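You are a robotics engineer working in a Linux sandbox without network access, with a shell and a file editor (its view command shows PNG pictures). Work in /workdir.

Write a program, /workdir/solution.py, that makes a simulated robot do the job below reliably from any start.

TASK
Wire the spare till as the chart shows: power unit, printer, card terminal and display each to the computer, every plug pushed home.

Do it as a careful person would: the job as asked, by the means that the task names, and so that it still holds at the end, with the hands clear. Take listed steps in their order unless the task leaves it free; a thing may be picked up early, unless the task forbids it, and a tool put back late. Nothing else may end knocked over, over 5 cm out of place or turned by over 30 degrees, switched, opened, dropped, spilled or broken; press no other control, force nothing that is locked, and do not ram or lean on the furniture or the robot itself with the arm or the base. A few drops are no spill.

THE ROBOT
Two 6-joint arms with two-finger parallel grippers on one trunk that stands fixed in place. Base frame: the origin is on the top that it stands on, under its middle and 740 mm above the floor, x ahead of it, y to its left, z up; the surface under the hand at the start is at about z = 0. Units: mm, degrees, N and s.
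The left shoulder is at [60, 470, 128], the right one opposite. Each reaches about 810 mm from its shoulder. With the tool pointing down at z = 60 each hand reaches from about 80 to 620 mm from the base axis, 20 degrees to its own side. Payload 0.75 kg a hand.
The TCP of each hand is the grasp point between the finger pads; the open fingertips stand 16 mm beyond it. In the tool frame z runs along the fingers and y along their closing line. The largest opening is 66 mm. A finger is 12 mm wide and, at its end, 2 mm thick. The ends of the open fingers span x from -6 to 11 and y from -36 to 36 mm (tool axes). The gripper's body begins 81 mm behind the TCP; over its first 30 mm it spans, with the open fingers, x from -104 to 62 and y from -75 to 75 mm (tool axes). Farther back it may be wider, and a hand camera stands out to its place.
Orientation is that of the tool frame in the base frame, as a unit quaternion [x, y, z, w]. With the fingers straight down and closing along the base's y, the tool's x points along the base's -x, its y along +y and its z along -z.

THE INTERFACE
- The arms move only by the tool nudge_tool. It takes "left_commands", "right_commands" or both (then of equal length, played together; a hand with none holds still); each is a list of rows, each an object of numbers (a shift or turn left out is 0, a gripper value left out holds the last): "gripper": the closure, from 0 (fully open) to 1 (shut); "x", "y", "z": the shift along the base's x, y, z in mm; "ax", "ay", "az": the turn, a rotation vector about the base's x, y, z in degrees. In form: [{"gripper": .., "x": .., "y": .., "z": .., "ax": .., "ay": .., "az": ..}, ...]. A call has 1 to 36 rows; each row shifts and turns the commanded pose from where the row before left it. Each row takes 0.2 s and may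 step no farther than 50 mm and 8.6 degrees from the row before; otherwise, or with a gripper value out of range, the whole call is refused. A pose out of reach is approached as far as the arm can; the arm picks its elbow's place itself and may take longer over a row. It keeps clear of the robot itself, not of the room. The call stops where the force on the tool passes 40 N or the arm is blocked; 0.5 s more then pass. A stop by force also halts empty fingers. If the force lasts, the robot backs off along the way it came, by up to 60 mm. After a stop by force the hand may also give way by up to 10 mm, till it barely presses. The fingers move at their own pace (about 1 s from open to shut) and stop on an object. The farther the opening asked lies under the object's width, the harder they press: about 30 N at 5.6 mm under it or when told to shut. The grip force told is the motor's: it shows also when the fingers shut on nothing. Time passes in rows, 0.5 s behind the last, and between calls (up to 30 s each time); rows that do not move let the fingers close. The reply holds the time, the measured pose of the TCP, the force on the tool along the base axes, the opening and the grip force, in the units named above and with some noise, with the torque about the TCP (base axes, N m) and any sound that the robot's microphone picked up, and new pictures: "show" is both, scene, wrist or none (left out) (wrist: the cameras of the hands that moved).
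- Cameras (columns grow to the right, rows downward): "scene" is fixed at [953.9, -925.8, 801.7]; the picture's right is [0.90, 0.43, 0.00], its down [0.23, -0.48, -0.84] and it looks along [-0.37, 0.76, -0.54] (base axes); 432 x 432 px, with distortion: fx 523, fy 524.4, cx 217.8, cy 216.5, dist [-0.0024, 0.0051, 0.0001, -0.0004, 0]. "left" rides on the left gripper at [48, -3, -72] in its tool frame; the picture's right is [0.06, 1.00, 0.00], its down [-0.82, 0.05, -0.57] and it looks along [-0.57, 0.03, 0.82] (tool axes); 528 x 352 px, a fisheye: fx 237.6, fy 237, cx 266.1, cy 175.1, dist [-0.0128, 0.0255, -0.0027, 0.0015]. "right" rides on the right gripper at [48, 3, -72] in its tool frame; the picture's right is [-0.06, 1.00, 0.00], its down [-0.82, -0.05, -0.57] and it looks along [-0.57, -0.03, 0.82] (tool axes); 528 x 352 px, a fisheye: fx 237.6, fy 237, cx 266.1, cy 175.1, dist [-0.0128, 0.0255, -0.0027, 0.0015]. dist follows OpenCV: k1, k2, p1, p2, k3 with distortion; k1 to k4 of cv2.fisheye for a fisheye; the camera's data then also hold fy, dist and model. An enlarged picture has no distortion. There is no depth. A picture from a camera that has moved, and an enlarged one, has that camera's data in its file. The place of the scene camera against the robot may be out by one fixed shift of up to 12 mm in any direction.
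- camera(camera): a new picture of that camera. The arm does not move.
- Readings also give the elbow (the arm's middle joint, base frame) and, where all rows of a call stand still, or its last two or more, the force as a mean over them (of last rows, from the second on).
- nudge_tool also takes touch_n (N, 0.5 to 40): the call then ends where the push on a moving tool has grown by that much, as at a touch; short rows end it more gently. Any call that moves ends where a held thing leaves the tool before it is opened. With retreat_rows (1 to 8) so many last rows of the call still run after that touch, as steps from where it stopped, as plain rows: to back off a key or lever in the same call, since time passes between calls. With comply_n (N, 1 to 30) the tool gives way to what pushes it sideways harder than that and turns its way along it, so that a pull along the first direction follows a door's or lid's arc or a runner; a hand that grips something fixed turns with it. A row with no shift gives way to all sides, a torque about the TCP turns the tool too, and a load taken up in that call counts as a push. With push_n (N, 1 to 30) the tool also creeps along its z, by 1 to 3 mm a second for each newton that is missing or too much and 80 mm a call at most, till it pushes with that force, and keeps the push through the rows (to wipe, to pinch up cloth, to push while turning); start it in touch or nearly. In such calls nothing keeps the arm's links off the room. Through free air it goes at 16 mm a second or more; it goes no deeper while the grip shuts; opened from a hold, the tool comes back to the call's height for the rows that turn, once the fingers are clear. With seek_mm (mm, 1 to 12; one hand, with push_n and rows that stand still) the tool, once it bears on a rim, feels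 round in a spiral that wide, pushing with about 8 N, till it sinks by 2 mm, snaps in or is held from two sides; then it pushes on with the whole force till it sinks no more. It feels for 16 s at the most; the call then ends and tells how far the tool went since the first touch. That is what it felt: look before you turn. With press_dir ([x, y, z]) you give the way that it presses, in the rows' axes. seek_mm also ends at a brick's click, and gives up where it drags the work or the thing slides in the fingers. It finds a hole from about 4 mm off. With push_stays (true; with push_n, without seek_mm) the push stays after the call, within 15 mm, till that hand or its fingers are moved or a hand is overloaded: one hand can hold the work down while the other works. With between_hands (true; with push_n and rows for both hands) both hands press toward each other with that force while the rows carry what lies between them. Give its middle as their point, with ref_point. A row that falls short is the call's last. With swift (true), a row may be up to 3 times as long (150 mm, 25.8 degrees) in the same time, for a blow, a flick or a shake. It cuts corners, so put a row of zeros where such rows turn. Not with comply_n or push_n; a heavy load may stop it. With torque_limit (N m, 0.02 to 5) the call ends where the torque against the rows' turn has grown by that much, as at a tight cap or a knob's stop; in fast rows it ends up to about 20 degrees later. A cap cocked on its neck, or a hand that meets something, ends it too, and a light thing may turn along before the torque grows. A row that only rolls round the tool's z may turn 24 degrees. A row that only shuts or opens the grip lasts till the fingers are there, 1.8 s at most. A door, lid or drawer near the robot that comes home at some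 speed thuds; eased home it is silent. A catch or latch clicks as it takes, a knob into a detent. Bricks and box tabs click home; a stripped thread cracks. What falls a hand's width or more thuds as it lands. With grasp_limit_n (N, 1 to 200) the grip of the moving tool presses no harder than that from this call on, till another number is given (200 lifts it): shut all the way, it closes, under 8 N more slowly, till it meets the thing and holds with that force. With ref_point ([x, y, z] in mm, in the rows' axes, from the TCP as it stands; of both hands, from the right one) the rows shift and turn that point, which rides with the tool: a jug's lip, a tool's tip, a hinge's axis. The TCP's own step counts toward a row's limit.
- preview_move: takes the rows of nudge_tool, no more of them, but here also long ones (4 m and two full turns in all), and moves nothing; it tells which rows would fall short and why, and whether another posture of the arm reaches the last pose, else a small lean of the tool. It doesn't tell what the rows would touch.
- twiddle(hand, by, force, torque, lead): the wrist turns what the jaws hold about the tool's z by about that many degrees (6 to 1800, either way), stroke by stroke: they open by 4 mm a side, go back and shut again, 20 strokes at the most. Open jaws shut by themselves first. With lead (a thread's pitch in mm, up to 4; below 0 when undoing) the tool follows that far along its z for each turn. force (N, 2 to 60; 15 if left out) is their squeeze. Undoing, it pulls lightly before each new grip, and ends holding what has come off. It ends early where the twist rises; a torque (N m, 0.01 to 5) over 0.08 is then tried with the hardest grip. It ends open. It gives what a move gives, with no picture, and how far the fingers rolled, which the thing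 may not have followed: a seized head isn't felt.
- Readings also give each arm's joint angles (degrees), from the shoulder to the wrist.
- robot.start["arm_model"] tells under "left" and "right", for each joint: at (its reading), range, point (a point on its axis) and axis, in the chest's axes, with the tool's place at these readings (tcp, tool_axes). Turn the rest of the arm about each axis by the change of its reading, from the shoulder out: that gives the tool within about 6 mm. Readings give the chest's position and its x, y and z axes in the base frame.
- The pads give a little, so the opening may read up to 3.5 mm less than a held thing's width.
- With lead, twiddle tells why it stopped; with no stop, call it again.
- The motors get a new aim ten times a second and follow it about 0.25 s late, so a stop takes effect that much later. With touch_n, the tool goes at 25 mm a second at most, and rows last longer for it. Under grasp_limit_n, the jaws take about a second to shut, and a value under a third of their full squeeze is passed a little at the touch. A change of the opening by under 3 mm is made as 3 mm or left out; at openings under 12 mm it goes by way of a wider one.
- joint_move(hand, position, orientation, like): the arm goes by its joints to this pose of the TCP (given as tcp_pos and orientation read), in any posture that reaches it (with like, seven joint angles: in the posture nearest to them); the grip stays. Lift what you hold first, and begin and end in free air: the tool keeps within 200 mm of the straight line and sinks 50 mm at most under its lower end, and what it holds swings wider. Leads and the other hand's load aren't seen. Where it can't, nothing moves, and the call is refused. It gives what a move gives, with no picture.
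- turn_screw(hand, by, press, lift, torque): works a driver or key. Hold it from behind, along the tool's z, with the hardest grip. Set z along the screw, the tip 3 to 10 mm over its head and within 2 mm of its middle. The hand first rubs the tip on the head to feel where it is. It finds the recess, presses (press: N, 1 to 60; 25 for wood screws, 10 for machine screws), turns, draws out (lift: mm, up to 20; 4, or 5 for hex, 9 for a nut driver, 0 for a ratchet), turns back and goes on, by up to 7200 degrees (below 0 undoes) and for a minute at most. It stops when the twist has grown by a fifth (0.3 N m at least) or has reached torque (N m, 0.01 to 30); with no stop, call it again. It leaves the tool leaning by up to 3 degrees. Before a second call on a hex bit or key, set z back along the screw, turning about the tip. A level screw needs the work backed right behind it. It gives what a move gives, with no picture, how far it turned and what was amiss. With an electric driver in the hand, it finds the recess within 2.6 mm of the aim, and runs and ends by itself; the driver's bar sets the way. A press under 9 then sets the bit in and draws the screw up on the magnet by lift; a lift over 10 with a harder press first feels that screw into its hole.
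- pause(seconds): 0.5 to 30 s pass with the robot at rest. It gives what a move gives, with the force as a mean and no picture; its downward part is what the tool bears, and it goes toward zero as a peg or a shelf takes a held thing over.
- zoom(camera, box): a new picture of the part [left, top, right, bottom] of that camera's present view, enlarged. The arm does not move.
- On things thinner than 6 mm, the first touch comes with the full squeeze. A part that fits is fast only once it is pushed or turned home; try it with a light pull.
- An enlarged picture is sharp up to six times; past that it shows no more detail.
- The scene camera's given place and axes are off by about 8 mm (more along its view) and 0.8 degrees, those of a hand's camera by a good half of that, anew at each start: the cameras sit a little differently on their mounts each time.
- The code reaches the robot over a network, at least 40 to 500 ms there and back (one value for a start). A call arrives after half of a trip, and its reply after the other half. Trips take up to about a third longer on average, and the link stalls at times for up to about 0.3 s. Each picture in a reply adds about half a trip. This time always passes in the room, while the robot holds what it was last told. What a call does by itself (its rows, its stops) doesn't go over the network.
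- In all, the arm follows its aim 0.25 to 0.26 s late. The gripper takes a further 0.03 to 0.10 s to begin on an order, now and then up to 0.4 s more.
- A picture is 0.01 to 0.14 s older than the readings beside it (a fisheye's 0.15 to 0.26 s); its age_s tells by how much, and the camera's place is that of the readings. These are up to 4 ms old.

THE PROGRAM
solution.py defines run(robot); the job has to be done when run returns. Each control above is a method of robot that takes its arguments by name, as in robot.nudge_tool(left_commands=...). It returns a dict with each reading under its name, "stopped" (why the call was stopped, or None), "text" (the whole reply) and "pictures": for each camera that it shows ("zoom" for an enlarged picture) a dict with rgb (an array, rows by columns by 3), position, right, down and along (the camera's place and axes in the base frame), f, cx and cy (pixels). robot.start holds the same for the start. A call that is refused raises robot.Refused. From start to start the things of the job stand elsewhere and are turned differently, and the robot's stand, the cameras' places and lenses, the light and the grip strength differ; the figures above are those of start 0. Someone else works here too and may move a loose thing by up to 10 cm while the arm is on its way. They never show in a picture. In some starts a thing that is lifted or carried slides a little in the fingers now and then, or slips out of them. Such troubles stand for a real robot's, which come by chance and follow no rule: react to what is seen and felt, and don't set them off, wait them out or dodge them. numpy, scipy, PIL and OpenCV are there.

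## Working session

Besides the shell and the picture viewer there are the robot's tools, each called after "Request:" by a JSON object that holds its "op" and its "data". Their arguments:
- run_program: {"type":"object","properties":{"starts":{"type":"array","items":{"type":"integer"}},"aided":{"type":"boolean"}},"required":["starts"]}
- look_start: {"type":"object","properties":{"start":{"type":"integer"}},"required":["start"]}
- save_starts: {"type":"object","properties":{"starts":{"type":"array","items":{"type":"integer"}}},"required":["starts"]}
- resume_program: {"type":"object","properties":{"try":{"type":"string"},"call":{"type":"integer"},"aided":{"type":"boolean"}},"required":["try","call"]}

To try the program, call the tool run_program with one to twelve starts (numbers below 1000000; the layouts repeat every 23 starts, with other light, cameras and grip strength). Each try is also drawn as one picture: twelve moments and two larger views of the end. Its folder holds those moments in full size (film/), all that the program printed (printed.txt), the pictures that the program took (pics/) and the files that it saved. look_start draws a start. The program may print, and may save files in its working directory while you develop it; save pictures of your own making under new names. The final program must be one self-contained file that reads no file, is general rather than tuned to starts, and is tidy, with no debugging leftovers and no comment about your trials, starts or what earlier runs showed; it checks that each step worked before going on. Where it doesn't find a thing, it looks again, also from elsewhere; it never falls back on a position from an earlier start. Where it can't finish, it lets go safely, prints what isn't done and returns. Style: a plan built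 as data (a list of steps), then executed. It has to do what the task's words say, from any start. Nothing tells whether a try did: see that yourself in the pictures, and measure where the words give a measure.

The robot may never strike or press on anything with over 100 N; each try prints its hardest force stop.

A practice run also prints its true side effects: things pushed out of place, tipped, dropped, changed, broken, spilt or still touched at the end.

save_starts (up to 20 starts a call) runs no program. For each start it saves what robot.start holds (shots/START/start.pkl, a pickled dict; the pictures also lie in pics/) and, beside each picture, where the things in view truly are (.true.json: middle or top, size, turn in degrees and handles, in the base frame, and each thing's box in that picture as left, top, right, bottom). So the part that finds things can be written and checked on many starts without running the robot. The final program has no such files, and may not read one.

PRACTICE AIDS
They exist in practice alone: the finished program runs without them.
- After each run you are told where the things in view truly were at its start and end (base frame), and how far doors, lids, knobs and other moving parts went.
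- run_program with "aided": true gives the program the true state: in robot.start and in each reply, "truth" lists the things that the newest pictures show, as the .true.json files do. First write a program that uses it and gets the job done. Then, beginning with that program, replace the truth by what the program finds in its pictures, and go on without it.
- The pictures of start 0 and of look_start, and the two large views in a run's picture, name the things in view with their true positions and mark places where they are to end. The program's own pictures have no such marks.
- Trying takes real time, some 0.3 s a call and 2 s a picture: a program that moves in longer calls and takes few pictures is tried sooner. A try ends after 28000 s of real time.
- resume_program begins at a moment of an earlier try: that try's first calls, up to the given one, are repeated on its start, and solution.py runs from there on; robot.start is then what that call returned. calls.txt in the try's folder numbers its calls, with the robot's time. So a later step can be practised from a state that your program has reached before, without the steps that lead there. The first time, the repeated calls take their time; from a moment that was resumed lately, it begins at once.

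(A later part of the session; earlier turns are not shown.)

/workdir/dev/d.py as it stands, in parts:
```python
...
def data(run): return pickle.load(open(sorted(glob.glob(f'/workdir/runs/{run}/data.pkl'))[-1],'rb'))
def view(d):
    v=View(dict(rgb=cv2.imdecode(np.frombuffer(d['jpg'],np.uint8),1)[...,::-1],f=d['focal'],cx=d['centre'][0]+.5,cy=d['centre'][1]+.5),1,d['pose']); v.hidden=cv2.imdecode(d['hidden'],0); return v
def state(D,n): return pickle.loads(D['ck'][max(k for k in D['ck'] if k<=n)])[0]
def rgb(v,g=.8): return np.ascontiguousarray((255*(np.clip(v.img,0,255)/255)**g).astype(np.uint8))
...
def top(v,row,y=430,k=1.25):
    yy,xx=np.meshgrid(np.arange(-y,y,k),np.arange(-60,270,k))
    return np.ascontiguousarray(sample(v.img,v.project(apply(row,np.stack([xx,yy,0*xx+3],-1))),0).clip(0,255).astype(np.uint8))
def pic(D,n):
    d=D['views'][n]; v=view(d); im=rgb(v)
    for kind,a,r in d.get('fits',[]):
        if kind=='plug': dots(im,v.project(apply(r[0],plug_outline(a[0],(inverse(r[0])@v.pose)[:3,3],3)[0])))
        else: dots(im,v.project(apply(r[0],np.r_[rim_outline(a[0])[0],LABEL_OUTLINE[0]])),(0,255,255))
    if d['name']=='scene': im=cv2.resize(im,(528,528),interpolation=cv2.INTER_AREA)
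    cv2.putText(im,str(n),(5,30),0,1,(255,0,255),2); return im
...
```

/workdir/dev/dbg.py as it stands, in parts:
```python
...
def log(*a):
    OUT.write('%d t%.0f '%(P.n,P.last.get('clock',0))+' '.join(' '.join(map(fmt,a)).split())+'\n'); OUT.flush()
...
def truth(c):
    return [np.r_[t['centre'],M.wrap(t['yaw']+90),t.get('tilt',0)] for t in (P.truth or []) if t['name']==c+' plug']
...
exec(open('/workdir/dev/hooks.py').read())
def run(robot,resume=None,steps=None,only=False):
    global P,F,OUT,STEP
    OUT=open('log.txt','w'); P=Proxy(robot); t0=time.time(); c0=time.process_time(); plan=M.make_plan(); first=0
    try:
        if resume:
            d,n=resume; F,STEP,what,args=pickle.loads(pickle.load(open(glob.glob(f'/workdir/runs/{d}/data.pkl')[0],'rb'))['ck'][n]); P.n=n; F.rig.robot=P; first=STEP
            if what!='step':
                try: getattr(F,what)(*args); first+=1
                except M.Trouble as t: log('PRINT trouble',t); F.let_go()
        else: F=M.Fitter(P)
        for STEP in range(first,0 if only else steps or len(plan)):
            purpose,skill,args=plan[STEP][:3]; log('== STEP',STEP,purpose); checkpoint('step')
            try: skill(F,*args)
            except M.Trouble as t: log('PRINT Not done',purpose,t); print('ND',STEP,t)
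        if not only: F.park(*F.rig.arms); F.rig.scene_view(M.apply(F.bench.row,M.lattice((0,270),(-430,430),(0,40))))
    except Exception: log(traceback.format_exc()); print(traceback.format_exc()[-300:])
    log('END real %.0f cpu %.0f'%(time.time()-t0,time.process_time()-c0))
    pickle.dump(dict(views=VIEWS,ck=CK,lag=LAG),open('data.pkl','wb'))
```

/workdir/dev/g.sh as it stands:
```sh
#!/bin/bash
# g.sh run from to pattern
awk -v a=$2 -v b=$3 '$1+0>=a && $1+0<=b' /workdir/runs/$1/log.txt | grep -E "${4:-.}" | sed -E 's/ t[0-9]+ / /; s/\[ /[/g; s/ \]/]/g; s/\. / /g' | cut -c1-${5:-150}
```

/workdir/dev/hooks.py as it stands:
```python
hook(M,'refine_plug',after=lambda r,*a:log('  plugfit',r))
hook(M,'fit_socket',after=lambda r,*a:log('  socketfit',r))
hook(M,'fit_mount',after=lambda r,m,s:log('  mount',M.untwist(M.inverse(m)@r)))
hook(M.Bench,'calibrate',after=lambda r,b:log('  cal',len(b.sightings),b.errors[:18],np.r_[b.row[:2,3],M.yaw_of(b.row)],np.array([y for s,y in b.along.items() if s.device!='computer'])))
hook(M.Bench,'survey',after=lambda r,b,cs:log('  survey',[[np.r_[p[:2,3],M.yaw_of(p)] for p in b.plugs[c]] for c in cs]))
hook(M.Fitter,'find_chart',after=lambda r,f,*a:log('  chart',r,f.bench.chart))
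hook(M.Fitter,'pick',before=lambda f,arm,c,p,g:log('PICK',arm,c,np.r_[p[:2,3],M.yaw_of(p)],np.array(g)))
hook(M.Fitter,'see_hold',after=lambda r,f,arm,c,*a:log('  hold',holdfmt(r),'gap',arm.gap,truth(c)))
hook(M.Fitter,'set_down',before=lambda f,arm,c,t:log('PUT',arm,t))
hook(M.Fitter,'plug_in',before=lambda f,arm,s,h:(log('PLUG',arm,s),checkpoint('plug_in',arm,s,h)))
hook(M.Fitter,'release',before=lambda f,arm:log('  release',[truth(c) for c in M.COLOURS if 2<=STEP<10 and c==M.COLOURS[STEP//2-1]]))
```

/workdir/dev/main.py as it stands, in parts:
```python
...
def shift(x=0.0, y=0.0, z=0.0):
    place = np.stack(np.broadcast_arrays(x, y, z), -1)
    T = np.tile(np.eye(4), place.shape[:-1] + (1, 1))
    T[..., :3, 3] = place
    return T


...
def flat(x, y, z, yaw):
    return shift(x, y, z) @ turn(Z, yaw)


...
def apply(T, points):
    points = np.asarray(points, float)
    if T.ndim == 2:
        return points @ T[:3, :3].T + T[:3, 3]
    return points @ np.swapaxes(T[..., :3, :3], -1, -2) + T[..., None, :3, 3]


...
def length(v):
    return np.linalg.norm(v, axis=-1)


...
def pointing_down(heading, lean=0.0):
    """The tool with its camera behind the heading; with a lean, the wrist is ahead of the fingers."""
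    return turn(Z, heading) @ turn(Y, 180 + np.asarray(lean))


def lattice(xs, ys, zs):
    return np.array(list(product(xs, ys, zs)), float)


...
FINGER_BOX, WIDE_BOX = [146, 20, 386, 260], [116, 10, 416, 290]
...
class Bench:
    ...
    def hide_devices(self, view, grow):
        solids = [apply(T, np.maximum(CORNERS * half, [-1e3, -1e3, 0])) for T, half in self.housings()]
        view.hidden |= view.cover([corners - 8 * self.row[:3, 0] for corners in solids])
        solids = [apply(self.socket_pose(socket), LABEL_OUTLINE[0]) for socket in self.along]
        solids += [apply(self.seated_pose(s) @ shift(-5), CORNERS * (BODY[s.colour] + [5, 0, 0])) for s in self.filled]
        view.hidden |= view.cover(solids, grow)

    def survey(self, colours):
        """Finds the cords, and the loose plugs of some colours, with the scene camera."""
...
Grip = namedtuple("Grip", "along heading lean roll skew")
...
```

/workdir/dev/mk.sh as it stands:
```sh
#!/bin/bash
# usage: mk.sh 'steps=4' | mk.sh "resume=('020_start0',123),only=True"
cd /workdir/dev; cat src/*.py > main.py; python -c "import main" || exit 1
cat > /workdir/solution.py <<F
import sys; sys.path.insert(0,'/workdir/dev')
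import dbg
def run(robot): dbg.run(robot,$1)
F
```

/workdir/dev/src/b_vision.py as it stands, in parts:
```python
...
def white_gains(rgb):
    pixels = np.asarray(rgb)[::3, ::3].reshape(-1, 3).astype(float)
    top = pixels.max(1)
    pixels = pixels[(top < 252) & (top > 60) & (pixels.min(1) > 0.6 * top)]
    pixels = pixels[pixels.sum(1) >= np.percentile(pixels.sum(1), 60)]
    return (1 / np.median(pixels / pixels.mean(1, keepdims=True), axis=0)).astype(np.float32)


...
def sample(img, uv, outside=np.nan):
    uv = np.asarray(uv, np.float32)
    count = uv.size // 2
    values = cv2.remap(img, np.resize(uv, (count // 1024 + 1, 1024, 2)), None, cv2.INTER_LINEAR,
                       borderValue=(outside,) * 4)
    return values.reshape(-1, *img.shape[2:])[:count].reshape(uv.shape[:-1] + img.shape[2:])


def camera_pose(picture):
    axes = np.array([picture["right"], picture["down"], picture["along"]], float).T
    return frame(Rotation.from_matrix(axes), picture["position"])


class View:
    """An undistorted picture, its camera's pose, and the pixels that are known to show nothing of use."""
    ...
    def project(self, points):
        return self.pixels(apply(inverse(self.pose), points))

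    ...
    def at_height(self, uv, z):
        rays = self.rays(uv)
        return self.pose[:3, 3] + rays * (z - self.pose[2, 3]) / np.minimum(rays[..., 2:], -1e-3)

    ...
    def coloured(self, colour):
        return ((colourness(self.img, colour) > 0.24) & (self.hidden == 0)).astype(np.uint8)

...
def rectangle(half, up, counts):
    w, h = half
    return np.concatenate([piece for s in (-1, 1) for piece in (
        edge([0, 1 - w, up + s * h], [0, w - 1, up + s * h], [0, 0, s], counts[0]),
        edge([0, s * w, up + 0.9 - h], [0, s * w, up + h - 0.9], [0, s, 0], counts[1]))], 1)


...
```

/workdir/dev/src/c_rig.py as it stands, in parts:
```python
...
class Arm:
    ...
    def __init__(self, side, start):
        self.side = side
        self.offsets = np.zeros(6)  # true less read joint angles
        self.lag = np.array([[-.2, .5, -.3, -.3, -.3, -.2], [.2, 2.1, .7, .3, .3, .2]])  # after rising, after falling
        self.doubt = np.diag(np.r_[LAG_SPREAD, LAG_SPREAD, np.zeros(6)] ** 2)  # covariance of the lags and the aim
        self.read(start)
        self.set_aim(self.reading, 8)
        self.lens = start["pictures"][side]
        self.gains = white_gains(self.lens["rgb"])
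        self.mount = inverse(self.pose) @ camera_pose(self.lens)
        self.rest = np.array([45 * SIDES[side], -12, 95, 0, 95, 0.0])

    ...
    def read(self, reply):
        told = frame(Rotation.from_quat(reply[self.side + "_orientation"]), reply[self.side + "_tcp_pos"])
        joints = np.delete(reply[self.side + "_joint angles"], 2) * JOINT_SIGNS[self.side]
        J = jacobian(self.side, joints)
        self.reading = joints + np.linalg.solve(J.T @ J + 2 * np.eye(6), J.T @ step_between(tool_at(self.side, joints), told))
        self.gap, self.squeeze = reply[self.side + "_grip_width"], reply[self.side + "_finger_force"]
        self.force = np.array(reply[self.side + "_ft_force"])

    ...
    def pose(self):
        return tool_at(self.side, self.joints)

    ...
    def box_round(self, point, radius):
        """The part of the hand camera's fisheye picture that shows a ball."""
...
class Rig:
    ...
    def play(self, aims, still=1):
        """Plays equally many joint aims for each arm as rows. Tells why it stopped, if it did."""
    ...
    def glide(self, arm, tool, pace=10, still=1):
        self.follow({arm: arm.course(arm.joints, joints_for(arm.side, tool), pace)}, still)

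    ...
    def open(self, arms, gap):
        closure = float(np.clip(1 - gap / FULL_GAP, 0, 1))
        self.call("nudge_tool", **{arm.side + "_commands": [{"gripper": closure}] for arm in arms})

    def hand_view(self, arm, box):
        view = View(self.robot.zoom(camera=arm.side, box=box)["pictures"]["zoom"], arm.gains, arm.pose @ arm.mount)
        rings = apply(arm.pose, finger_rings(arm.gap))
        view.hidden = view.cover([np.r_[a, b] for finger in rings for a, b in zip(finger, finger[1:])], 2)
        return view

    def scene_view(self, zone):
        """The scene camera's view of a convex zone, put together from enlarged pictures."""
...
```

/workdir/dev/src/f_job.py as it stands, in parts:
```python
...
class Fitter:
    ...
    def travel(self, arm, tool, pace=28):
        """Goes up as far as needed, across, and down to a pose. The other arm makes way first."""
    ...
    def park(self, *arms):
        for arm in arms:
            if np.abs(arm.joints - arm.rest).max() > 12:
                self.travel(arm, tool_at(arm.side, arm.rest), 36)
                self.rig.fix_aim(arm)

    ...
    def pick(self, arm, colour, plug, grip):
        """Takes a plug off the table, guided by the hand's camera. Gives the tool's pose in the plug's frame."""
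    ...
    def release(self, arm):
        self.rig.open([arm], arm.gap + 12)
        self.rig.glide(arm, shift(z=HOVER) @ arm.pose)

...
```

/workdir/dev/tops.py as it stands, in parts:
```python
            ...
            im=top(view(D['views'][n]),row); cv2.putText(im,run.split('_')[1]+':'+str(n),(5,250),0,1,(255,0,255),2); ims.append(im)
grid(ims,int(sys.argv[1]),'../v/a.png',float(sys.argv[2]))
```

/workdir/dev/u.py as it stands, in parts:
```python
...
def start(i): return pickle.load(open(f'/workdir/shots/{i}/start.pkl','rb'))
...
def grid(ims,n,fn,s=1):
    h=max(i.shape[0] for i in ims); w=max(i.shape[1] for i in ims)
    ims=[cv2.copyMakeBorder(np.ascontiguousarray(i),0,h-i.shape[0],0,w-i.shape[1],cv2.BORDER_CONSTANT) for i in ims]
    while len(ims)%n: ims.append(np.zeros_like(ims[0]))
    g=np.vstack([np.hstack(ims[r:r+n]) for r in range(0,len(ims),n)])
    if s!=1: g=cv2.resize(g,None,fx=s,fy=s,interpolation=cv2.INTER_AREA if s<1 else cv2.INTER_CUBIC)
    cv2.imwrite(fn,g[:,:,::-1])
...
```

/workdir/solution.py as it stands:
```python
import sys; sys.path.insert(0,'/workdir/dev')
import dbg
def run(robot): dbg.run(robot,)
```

```bash
cd /workdir/dev; python -c "import mujoco; print(mujoco.__version__)"; free -g | head -2; cat > tmp.py <<'E'
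from d import *
import u
ims=[]
for i in range(23):
    p=u.start(i)['pictures']['scene']; v=View(p,white_gains(p['rgb']),camera_pose(p))
    row=flat(425,-50,0,0) if i!=9 else flat(175,-50,0,180)
    im=top(v,row,520,2.2); cv2.putText(im,str(i),(5,25),0,.8,(255,0,255),2); ims.append(im)
grid(ims,3,'../v/a.png',1)
E
python tmp.py
```

```text
3.10.0
               total        used        free      shared  buff/cache   available
Mem:               3           0           3           0           0           3
```

View /workdir/v/a.png

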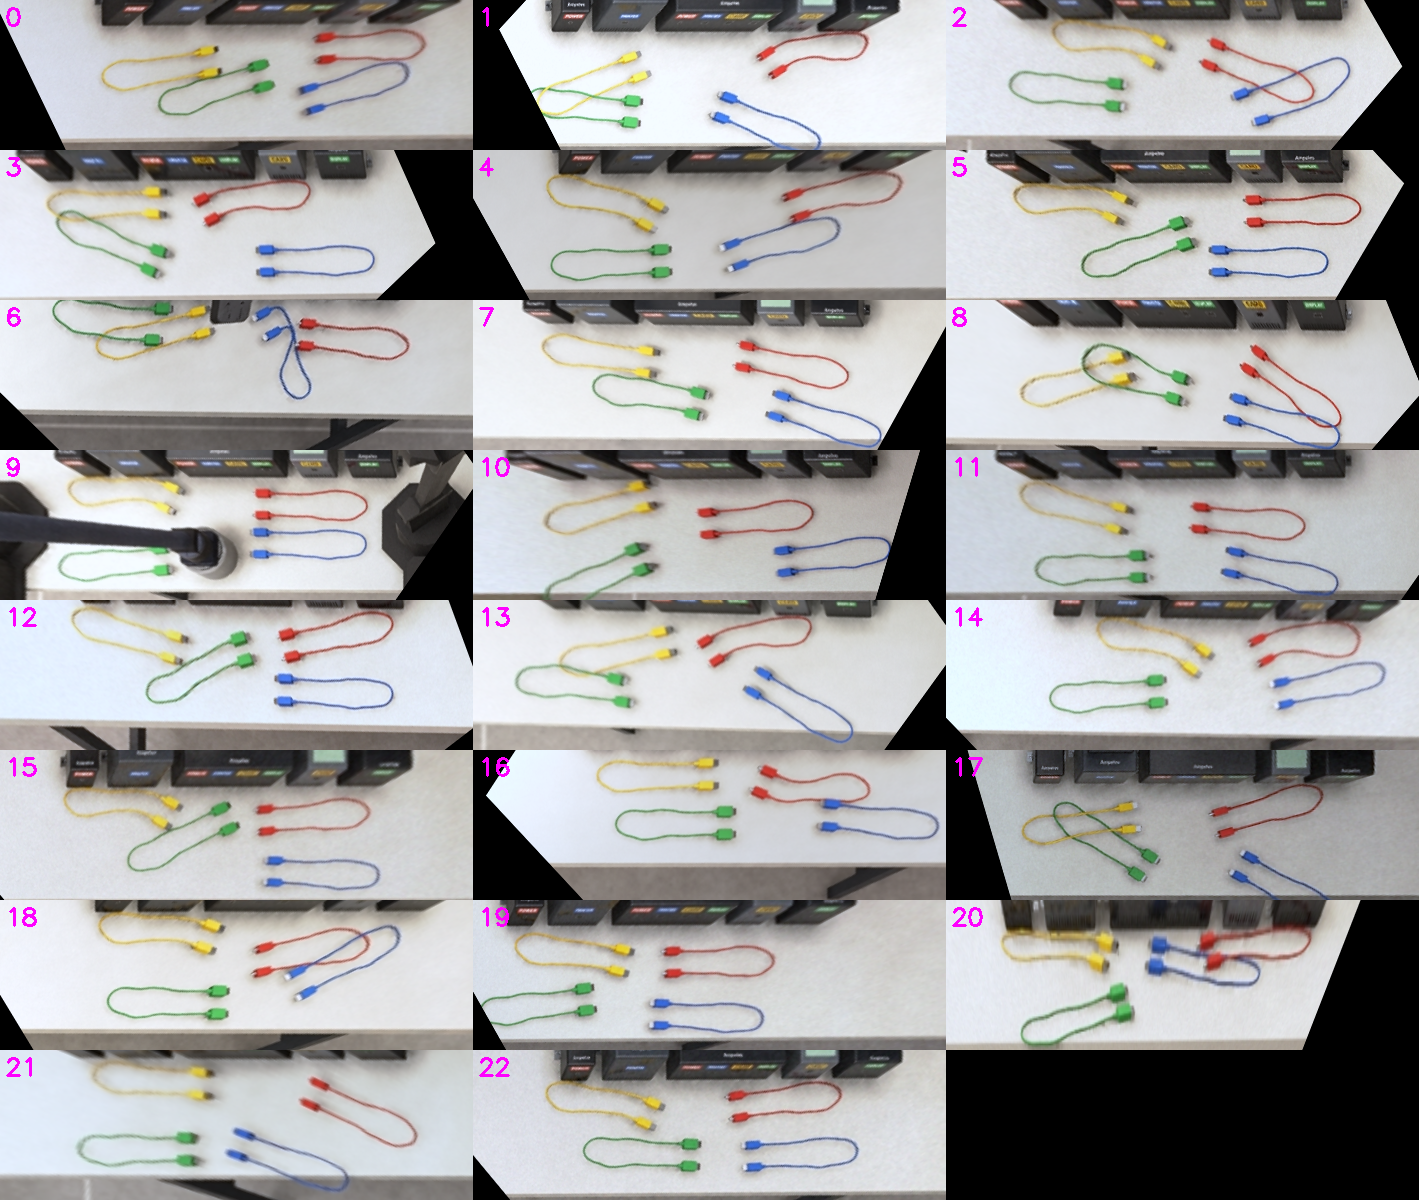

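```bash
cd /workdir/dev; grep -n CK ../runs/022_start7/log.txt | head -3; grep -n CK ../runs/022_start19/log.txt | head -3
python - <<'E'
s=open('dbg.py').read()
s=s.replace("def run(robot,resume=None,steps=None,only=False):","def run(robot,resume=None,steps=None,only=False,exp=None):")
s=s.replace("        if not only: F.park","        if exp: exec(open('/workdir/dev/'+exp).read(),{**vars(M),'F':F,'log':log,'truth':truth,'P':P})\n        if not only: F.park")
open('dbg.py','w').write(s)
E
cat > e1.py <<'E'
rig,bench=F.rig,F.bench; arm=rig.arms[1]; colour='yellow'
def look(tag):
    p=arm.pose[:3,3]; rig.scene_view(lattice((p[0]-120,p[0]+120),(p[1]-200,p[1]+200),(0,p[2]+20))); log('LOOK',tag,arm.pose,arm.gap,truth(colour))
F.park(*rig.arms); bench.survey([colour]); A,B=bench.plugs[colour]; mid=(A[:3,3]+B[:3,3])/2; C=bench.cords[colour]; d=length(C-mid)
apex=C[d>d.max()-5].mean(0); yaw=np.degrees(np.arctan2(*(mid-apex)[1::-1])); log('apex',apex,yaw,d.max())
G=lambda p,yaw,z: flat(p[0],p[1],z,yaw)@pointing_down(-90)@shift(-3.5,0,-16)
rig.open([arm],26); F.travel(arm,G(apex,yaw,40)); rig.play({arm:[arm.aim]},0)
v=rig.hand_view(arm,arm.box_round(apex,60)); C=v.at_height(np.argwhere(v.coloured(colour))[::3,::-1],2.5); C=C[length(C-apex)<40]; d=length(C-mid); apex=C[d>d.max()-5].mean(0); log('apex',apex)
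rig.glide(arm,G(apex,yaw,10)); rig.hand_view(arm,arm.box_round(apex,40)); rig.glide(arm,G(apex,yaw,-1),4); rig.hand_view(arm,arm.box_round(apex,40))
rig.open([arm],0); look('grip')
for z in (60,130,200,260):
    rig.glide(arm,G(apex*(1-z/400)+mid*z/400-[z/10,0,0],yaw,z),15,3); look('lift')
rig.hand_view(arm,WIDE_BOX)
p=apply(arm.pose,[3.5,0,16]); way=np.array([np.cos(np.radians(100)),np.sin(np.radians(100)),0])
for a in (15,30,45,60,75,90):
    rig.glide(arm,G(p-way*(205*np.sin(np.radians(a))),100,1.5+225*np.cos(np.radians(a))),12,0)
    if a in (30,60): look('lay')
F.release(arm); look('laid')
colour='green'
F.park(*rig.arms); bench.survey([colour]); plug=min(bench.plugs[colour],key=lambda p:p[0,3])
hold=F.pick(arm,colour,plug,Grip(-2,0,0,0,0)); T=arm.pose; look('picked')
for z in (60,130,200,270,350):
    rig.glide(arm,shift(-z/3.5,-z/5,z)@T,15,3); look('lift')
for z in (200,100,0):
    rig.glide(arm,shift(-z/3.5,-z/5,z)@T,15,3); look('lower')
rig.glide(arm,shift(z=-40)@T); F.release(arm); look('end')
E
./mk.sh "steps=1,exp='e1.py'"
```

```text
2:0 t0 CK step
22:52 t79 CK step
26:71 t120 CK step
2:0 t0 CK step
22:53 t74 CK step
26:72 t110 CK step
```

Request:
{"op": "run_program", "data": {"starts": [19], "aided": true}}

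```text
start 19: the program ran to its end; ended at 179 s after 237 calls; force stops 0; side effects: none; picture: runs/023_start19/film.png
truly, at the start (base frame, mm): red lead middle [504.0, 1.0, 3.0]; red plug middle [531.0, -128.0, 6.0], turned -179.0 degrees; red plug middle [483.0, -129.0, 6.0], turned -179.0 degrees; blue lead middle [626.0, -25.0, 3.0]; blue plug middle [644.0, -156.0, 6.0], turned 177.0 degrees; blue plug middle [596.0, -154.0, 6.0], turned 177.0 degrees; yellow lead middle [479.0, -373.0, 3.0]; yellow plug middle [525.0, -250.0, 6.0], turned -15.0 degrees; yellow plug middle [479.0, -238.0, 6.0], turned -15.0 degrees; green lead middle [602.0, -451.0, 3.0]; green plug middle [611.0, -319.0, 6.0], turned 7.0 degrees; green plug middle [563.0, -325.0, 6.0], turned 7.0 degrees; wiring chart middle [191.0, -36.0, 210.0], turned 95.0 degrees
truly, at the end (base frame, mm): red lead middle [504.0, 1.0, 3.0]; red plug middle [531.0, -128.0, 6.0], turned -179.0 degrees; red plug middle [483.0, -129.0, 6.0], turned -179.0 degrees; blue lead middle [626.0, -25.0, 3.0]; blue plug middle [644.0, -156.0, 6.0], turned 177.0 degrees; blue plug middle [596.0, -154.0, 6.0], turned 177.0 degrees; yellow lead middle [481.0, -436.0, 3.0]; yellow plug middle [493.0, -305.0, 6.0], turned 10.0 degrees; yellow plug middle [438.0, -308.0, 6.0], turned -6.0 degrees; green lead middle [541.0, -460.0, 4.0]; green plug middle [591.0, -348.0, 6.0], turned -13.0 degrees; green plug middle [560.0, -323.0, 6.0], turned -8.0 degrees
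```

```bash
cd /workdir/dev; ./g.sh 023_start19 50 300 'LOOK|apex|!|hold' 200; cat > tmp.py <<'E'
from d import *
D=data('023_start19'); ims=[]
for n,d in D['views'].items():
    if n>62 and d['name']=='scene':
        v=view(d); uv=v.project([520,-380,130]).astype(int); im=rgb(v); im=cv2.copyMakeBorder(im,500,500,500,500,0)[uv[1]+500-450:uv[1]+500+400,uv[0]+500-300:uv[0]+500+300].copy(); cv2.putText(im,str(n),(5,50),0,2,(255,0,255),3); ims.append(im)
grid(ims,7,'../v/a.png',.42)
E
python tmp.py
```

```text
61 apex [466 -468.7 3.] 80.82 230.21
65 apex [464.3 -467.5 2.5]
74 LOOK grip [468.9 -467.1 16.3 180 0 170.9] 2.40 ([525 -252 6 78 90.] [479 -239 6 75 90.])
79 LOOK lift [467.9 -436.2 72.1 -179.9 -0.5 170.7] 2.40 ([526 -247 6 83 90.] [481 -230 6 63 90.])
85 LOOK lift [466 -395.4 146.2 -180 0.2 170.5] 2.40 ([526 -246 8 83 83.] [481 -230 7 63 85.])
93 LOOK lift [469.1 -354.9 215.4 179.8 0.1 170.9] 2.40 ([525 -242 20 74 47.] [482 -229 18 65 53.])
102 LOOK lift [464.1 -322 276 -179.9 -0.1 171.] 2.40 ([491 -331 37 81 5.] [434 -320 32 81 4.])
111 LOOK lay [482.7 -421.3 214.5 -180 -0.3 -170.2] 2.40 ([495 -324 26 86 11.] [435 -317 27 89 7.])
117 LOOK lay [494.3 -496.5 130 179.9 -0.2 -169.8] 2.40 ([494 -319 7 98 86.] [439 -314 8 90 82.])
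125 LOOK laid [498.6 -522.6 56.6 -180 0.3 -170.] 14.30 ([493 -305 6 100 90.] [438 -308 6 84 90.])
147 hold [-2.9 0 -0.6 1.5 -0.2 -0.6] gap 19.80 ([611 -319 6 97 90.] [562 -325 43 96 90.])
153 LOOK picked [562.9 -322.3 54.4 180 0.1 -83.3] 19.80 ([611 -319 6 97 90.] [562 -325 43 96 90.])
160 LOOK lift [545.4 -333 116.5 179.7 -0 -82.9] 19.80 ([611 -319 6 97 90.] [545 -335 106 96 90.])
168 LOOK lift [525.4 -346.5 187 -179.8 0 -83.3] 19.80 ([610 -317 6 86 90.] [525 -348 176 96 90.])
177 LOOK lift [504.5 -364.4 254.2 -180 0.2 -83.4] 19.80 ([606 -313 7 70 86.] [504 -366 243 96 90.])
186 LOOK lift [486.7 -375.7 324.7 -179.8 0.2 -83.4] 19.80 ([604 -309 12 61 63.] [486 -377 314 96 90.])
195 LOOK lift [471.7 -390.8 387.5 -171.8 0.4 -83.3] 19.80 ([571 -389 20 -76 53.] [473 -391 377 96 90.])
204 LOOK lower [508 -363.8 252.3 179.8 0.3 -83.] 19.80 ([568 -396 11 11 90.] [508 -365 241 96 90.])
211 LOOK lower [532.6 -342.1 152.8 179.8 -0 -83.4] 19.80 ([588 -369 11 80 90.] [532 -344 142 96 90.])
218 LOOK lower [565.4 -323.1 55.7 -179.9 0.1 -83.4] 19.80 ([589 -348 6 78 90.] [565 -326 45 96 90.])
227 LOOK end [562.1 -320.9 54.4 179.6 -0 -83.7] 31.90 ([591 -348 6 77 90.] [560 -323 6 82 89.])
```

View /workdir/v/a.png

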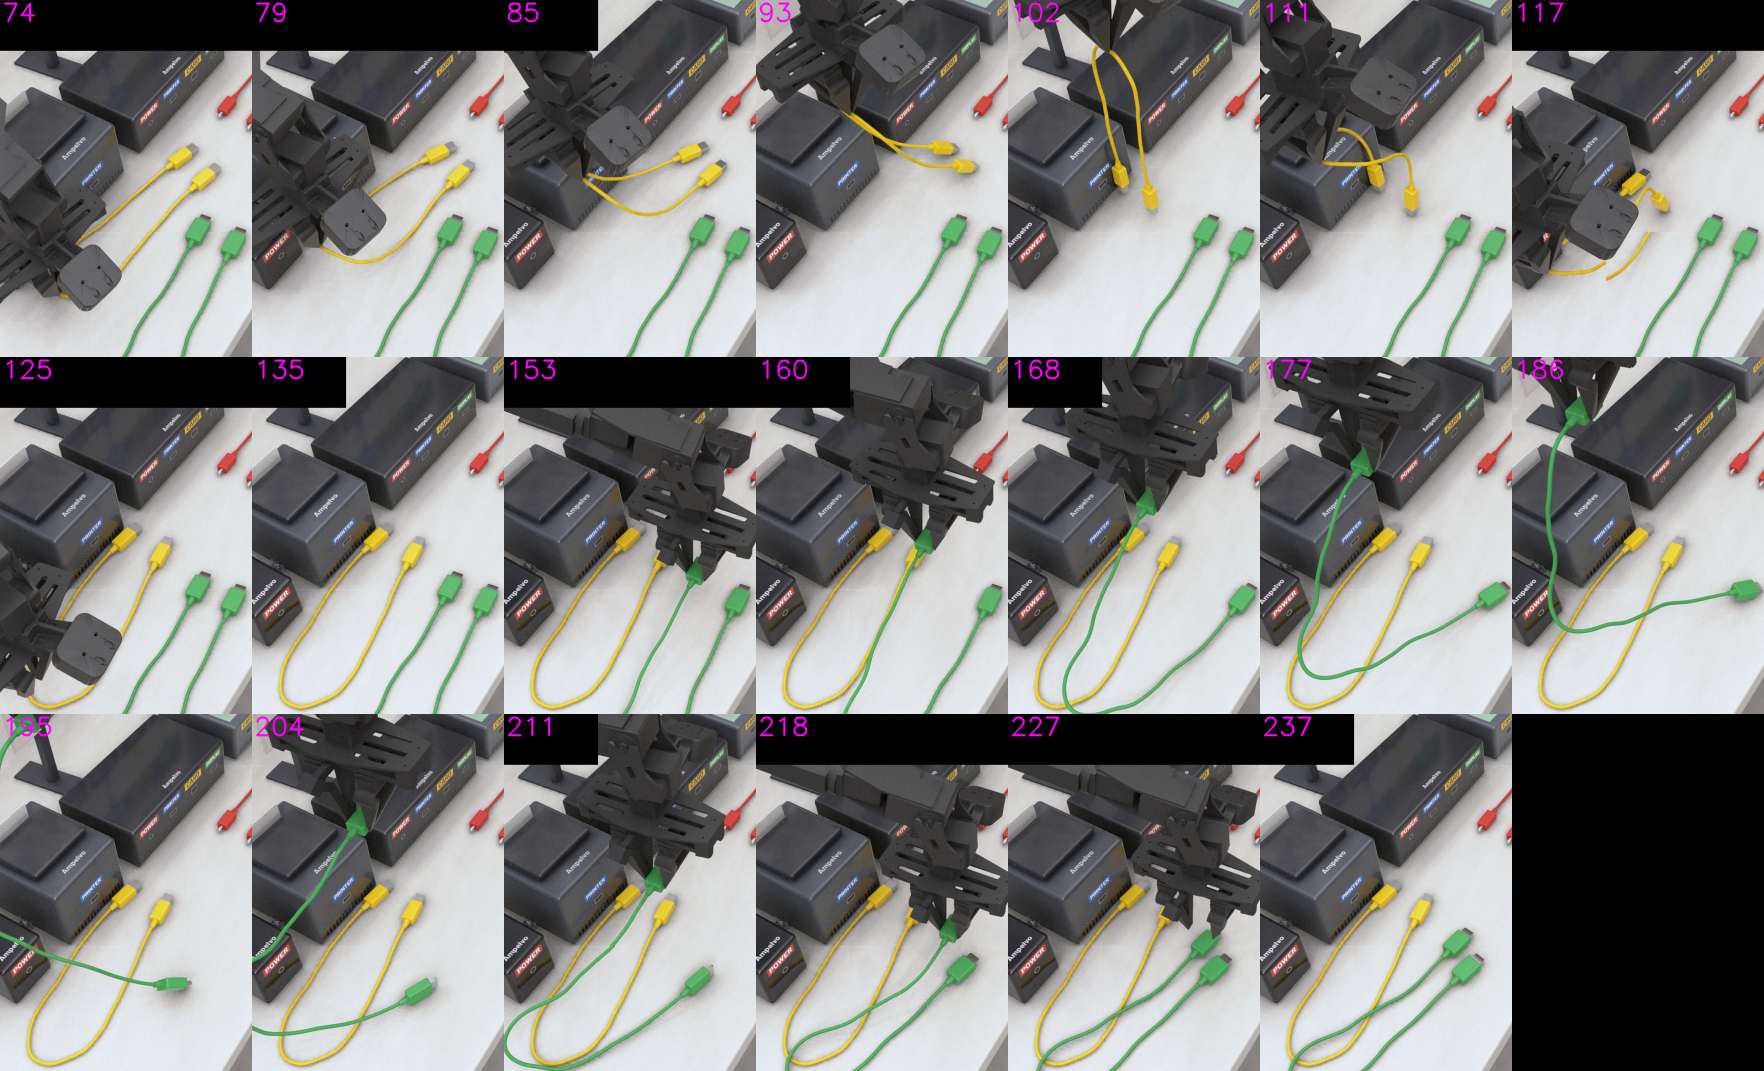

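```bash
cd /workdir/dev; ./g.sh 022_start2 860 880 'PICK|fit|!|PRINT|survey'; ./g.sh 022_start3 755 775 'PICK|fit|!|PRINT|survey'; ./g.sh 022_start16 382 400 'PICK|fit|!|PRINT|survey';  ./g.sh 022_start2 70 82 'PICK|fit|!|PRINT|survey';./g.sh 022_start16 712 726 'PICK|fit|!|PRINT|survey'; ./g.sh 022_start3 100 111 'PICK|fit|!|PRINT|survey'; grep -h "left the tool" ../runs/0*/log.txt | cut -c1-100; cat > pp.py <<'E'
from d import *
ims=[]
for a in sys.argv[3:]:
    run,ns=a.split(':'); D=data(run.replace('_','_start'))
    for x in ns.split(','):
        lo,hi=map(int,(x.split('-')*2)[:2]); N=[n for n in D['views'] if D['views'][n]['name']!='scene']
        ims+=[pic(D,n) for n in ([max(n for n in N if n<=lo)] if lo==hi else [n for n in N if lo<=n<=hi])]
grid(ims,int(sys.argv[1]),'../v/a.png',float(sys.argv[2]))
E
python pp.py 4 .7 022_2:876,879,81 022_3:771,774,111 022_16:397,400,725 022_0:765 022_7:901 022_3:804
```

```text
863 survey (([465.1 -87.8 170.6]))
863 PICK right yellow [465.1 -87.8 170.6] [-9 0 4 5 -9.]
869 plugfit ([466.2 -88.4 5.7 -0.2 4.3 172.3] 0.94 0.70)
871 plugfit ([467.4 -91.3 6 1.5 5.3 176.1] 0.83 0.83)
879 plugfit ([472.7 -94.5 37.8 5.8 20.5 168.9] 0.37 0.25)
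879 PRINT yellow lead, computer: the plug is not in the fingers
763 survey (([484.4 -167.1 -123.4]))
763 PICK right yellow [484.4 -167.1 -123.4] [-2 180 12 0 0.]
768 plugfit ([482.3 -169 6.5 -1.4 -4.2 -122.9] 0.65 0.63)
770 plugfit ([482.3 -168.9 6.4 1.1 -2.5 -122.9] 0.74 0.74)
774 plugfit ([487.4 -159.6 16.5 0.4 15.7 -126.9] 0.30 0.25)
774 PRINT yellow lead, computer: the plug is not in the fingers
387 survey (([507.3 -110.5 85.9] [545.9 -179.6 100.8]))
387 PICK right green [545.9 -179.6 100.8] [-2 0 0 0 0.]
391 plugfit ([541.8 -171.1 4.7 -1 -5.5 100.8] 0.72 0.72)
393 plugfit ([542 -171.6 4.6 -1.3 -5.8 100.5] 0.62 0.62)
400 plugfit ([536 -165.7 36.3 1.9 22.1 105.6] 0.26 0.18)
400 PRINT green lead, display: the plug is not in the fingers
77 survey (([525 10.7 -113.] [480.5 28.4 -112.3]))
77 PICK right red [525 10.7 -113.] [-2 180 -25 0 -9.]
81 PRINT red lead, power unit: the plug is not where it was seen
720 survey (([411.1 -97.6 111.3] [389.5 -89.6 105.1]))
720 PICK right yellow [411.1 -97.6 111.3] [-2 180 0 10 -9.]
725 PRINT yellow lead, card terminal: the plug is not where it was seen
107 survey (([481.9 -173.1 -134.2] [453.9 -155.2 -77.8]))
107 PICK right red [481.9 -173.1 -134.2] [-2 180 0 0 0.]
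111 PRINT red lead, power unit: the plug is not where it was seen
1106 t1699 ! stopped in row 7 (right hand): the held thing left the tool; the commanded pose is now 
1106 t1699 PRINT Not done put the chart back stopped in row 7 (right hand): the held thing left the 
1108 t1704 ! stopped in row 10 (left hand): the held thing left the tool; the commanded pose is now 
1108 t1704 Traceback (most recent call last): File "/workdir/dev/dbg.py", line 70, in run if not onl
```

View /workdir/v/a.png

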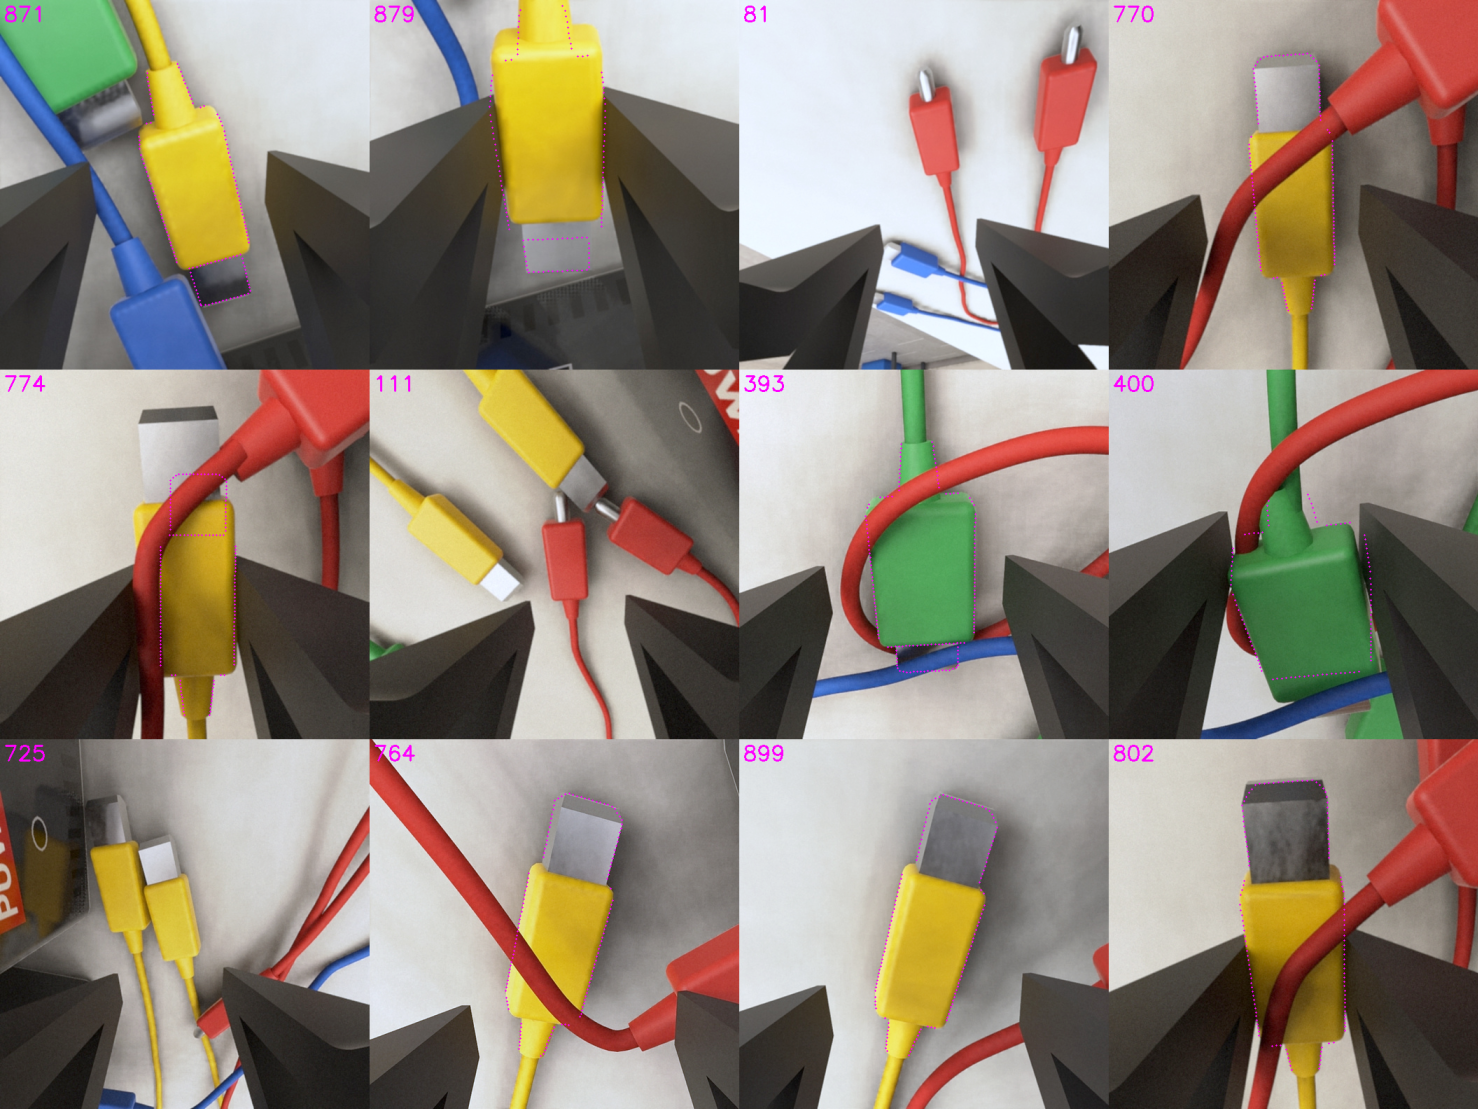

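```bash
cd /workdir/dev; cat > tmp.py <<'E'
from d import *
import u
for r,n in (('022_start2',81),('022_start3',111),('022_start16',725)):
    D=data(r); F=state(D,n); v=view(D['views'][n]); a=v.hidden.mean(); F.bench.hide_devices(v,12); print(a,v.hidden.mean())
ims=[]
for i in range(23):
    p=u.start(i)['pictures']['scene']; v=View(p,white_gains(p['rgb']),camera_pose(p))
    yy,xx=np.meshgrid(np.arange(-1000,1000,7),np.arange(-350,800,7))
    im=np.ascontiguousarray(sample(v.img,v.project(np.stack([xx,yy,0*xx],-1)),0).clip(0,255).astype(np.uint8)); cv2.putText(im,str(i),(5,25),0,.7,(255,0,255),2)
    cv2.rectangle(im,(int(300/7),int(350/7)),(int(1700/7),int(1020/7)),(0,255,0)); ims.append(im)
grid(ims,5,'../v/a.png',1)
E
python tmp.py; for r in 0 2 3 7 16 19; do awk -v r=$r '/ PLUG /{if(o)print o; o=r" "$1" "$4" "$5$6" :"} / push /{gsub(/[\[\]]/," "); o=o" "$4">"$5"/"int($11) (/snap/&&o!~/\*/?"*":"")} / ! stopped/{o=o (/blocked/?" B":" F")} END{print o}' ../runs/022_start$r/log.txt; done | cut -c1-230
```

```text
0.2517755681818182 0.2517755681818182
0.23135832759412306 0.2786888774104683
0.2279004533976125 0.41669177571166205
0 165 right (redpower : 0>2.7/2 0>3.1/3 5>4.3/5 5>4.5/7 10>5.6/12 15>6./16 20>6.3/21 25>7./26 30>7.4/31
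0 241 right (redcomputer) : 0>2.2/8 0>2.3/10 3>3.5/2 8>5./16 8>5./15 13>5.1/16 18>5.4/19 23>5.7/23 B 28>10.2/-3*
0 316 right (blueprinter) : 0>1.6/1 3>2.1/-1 6>4.4/3 6>4.6/7 11>5.6/10 16>8.3/13 16>10.1/20* 16>10.1/18
0 585 left (greendisplay) : 0>1.2/1 3>2.2/3 6>3./7 11>4.1/6 16>8.2/10* 16>9.4/21 21>9.5/25
0 651 left (greencomputer) : 0>1.1/0 3>2.6/-6 3>3.4/-1 8>5.5/3 8>5.8/14 13>8.7/9 13>9.9/18* 18>10./23
0 721 left (yellowcard : 0>2.3/0 0>2.5/0 3>4.3/1 3>4.3/3 8>7.4/5 8>7.9/6 13>9.5/15 13>9.5/16 18>9.6/18 23>13.6/20* 23>13.7/22 F F F
2 238 right (blueprinter) : 0>0.8/3 3>1./-1 6>3.8/0 6>5.3/11 6>5.5/10 11>5.4/14 16>5.4/17 21>5.4/21 26>5.5/27 31>9.6/21*
2 318 right (bluecomputer) : 0>0.5/4 3>1.6/-3 6>2.7/12 9>3.1/9 14>3.8/17 19>4.4/20 24>5.5/24 B 29>5.6/-1
2 746 left (greencomputer) : 0>0.2/2 3>0.2/-4 6>0.2/-4 9>0.3/15
2 823 left (yellowcard : 0>1.6/0 3>2.8/2 6>5.3/3 6>7./8 6>7.1/8 11>7.2/10 16>8.2/14 21>12.8/15* 21>12.9/25
2 909 right (yellowcomputer) : 0>0./14 3>3.3/0 3>4.3/15 8>6.7/12 8>6.7/16 13>6.9/10 18>8.1/14 18>9.4/11 18>12.9/24* 18>13.1/23
3 166 right (redpower : 0>2.1/1 3>3.6/-9 3>4.6/6 8>5.1/10 13>5.6/16 18>6.2/18 23>8./17 23>10.2/26* 23>10.2/23
3 596 right (greencomputer) : 0>0.4/0 3>0.5/-7 6>2.2/-8 6>2.3/3 9>4.1/10 9>4.9/15 14>4.9/18 19>4.9/21 B 24>5.2/-8
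3 729 left (yellowcard : 0>2.6/0 0>3.2/0 5>4.1/1 10>7.2/2 10>7.9/7 15>14.3/11* 15>14.5/20 F
3 882 right (yellowcomputer) : 0>3.3/0 0>3.4/2 5>4.9/0 5>6.8/2 5>7.6/9 10>7.6/14 15>7.6/18 20>7.8/19 25>9./20 25>9.1/20 B 30>9.3/-11
7 449 right (redcomputer) : 0>2.3/4 0>3.6/-3 0>3.7/3 5>4.7/4 10>5.8/8 15>6.8/19 20>10.4/16* 20>10.5/18
7 595 left (greendisplay) : 0>1.3/0 3>2.3/0 6>4.5/8 6>4.5/7 11>5./10 16>6.3/14 16>8.8/16* 16>8.9/16
7 641 left (greencomputer) : 0>1./1 3>2.1/-6 6>3.5/7 6>3.5/7 11>4.2/9 16>5.2/10 B 21>9.9/-8* F F F
16 117 right (redpower : 0>2.1/1 3>3.3/-1 8>5.3/9 8>5.3/11 13>5.7/16 18>6./18 23>6.5/24 28>7.3/28 33>9.6/28
16 191 right (redcomputer) : 0>2.7/0 0>2.8/2 3>3.7/3 8>5.7/9 8>5.7/8 13>6.3/13 18>7./15 23>8.6/25 23>9./24 B 28>10.2/-4
16 267 right (blueprinter) : 0>2.1/1 3>3.9/5 3>3.8/2 8>4.2/5 13>6.4/12 13>6.4/11 18>8.9/14 18>9./21 23>9.2/25 28>10.6/28* 28>11.5/28 F 33>12./-7
16 348 right (bluecomputer) : 0>1./0 3>1.4/2 6>1.6/-5 9>4.9/-1 9>6.3/15 9>9.5/11* 9>9.7/13
16 455 left (greendisplay) : 0>0.4/1 3>0.7/2 6>2.6/7 6>3.4/7 11>3.5/9 16>5.4/13 16>8.8/10* 16>9./25
19 92 right (redpower : 0>2.2/0 3>3.5/3 3>3.6/2 8>4.5/6 13>5.3/11 18>5.9/22 23>6.3/25 28>6.4/26 F 33>6.8/-11
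19 139 right (redcomputer) : 0>1.1/3 3>2.2/4 6>3.8/4 6>4.1/9 11>4.9/12 16>6.1/16 21>6.6/16 26>10.6/23* 26>10.7/31
19 216 right (blueprinter) : 0>2./0 3>3.8/4 3>4.1/5 8>5.4/8 8>5.7/8 13>7.4/8 13>10.1/8* 13>10.8/16 18>10.8/22
19 264 right (bluecomputer) : 0>2.7/0 0>2.8/0 3>3.2/-11 8>4.2/11 13>5.6/14 13>5.6/14 18>5.8/21 23>6./24 28>6.2/28 F 33>6.2/-12
19 348 left (greendisplay) : 0>0.5/2 3>1.4/-3 6>2.4/8 9>2.5/14 12>4./12 12>4.5/12 17>4.6/18 22>7.5/17* 22>8.8/27 22>8.8/24
19 422 right (greencomputer) : 0>0.7/1 3>0.8/-12 6>0.8/-3 9>1./10
19 469 right (greencomputer) : 0>1.4/16 3>2.7/6 3>2.7/15 6>2.7/9 9>3.1/16 14>3.3/11 19>3.4/13 24>6.1/14 24>9.7/28* 24>9.8/30 B F F
19 819 right (yellowcomputer) : 0>2.4/2 0>3.5/3 5>4.5/2 10>8.5/9 10>8.6/10 15>10.1/13 15>10.3/16 20>13.9/19* 20>14./25
```

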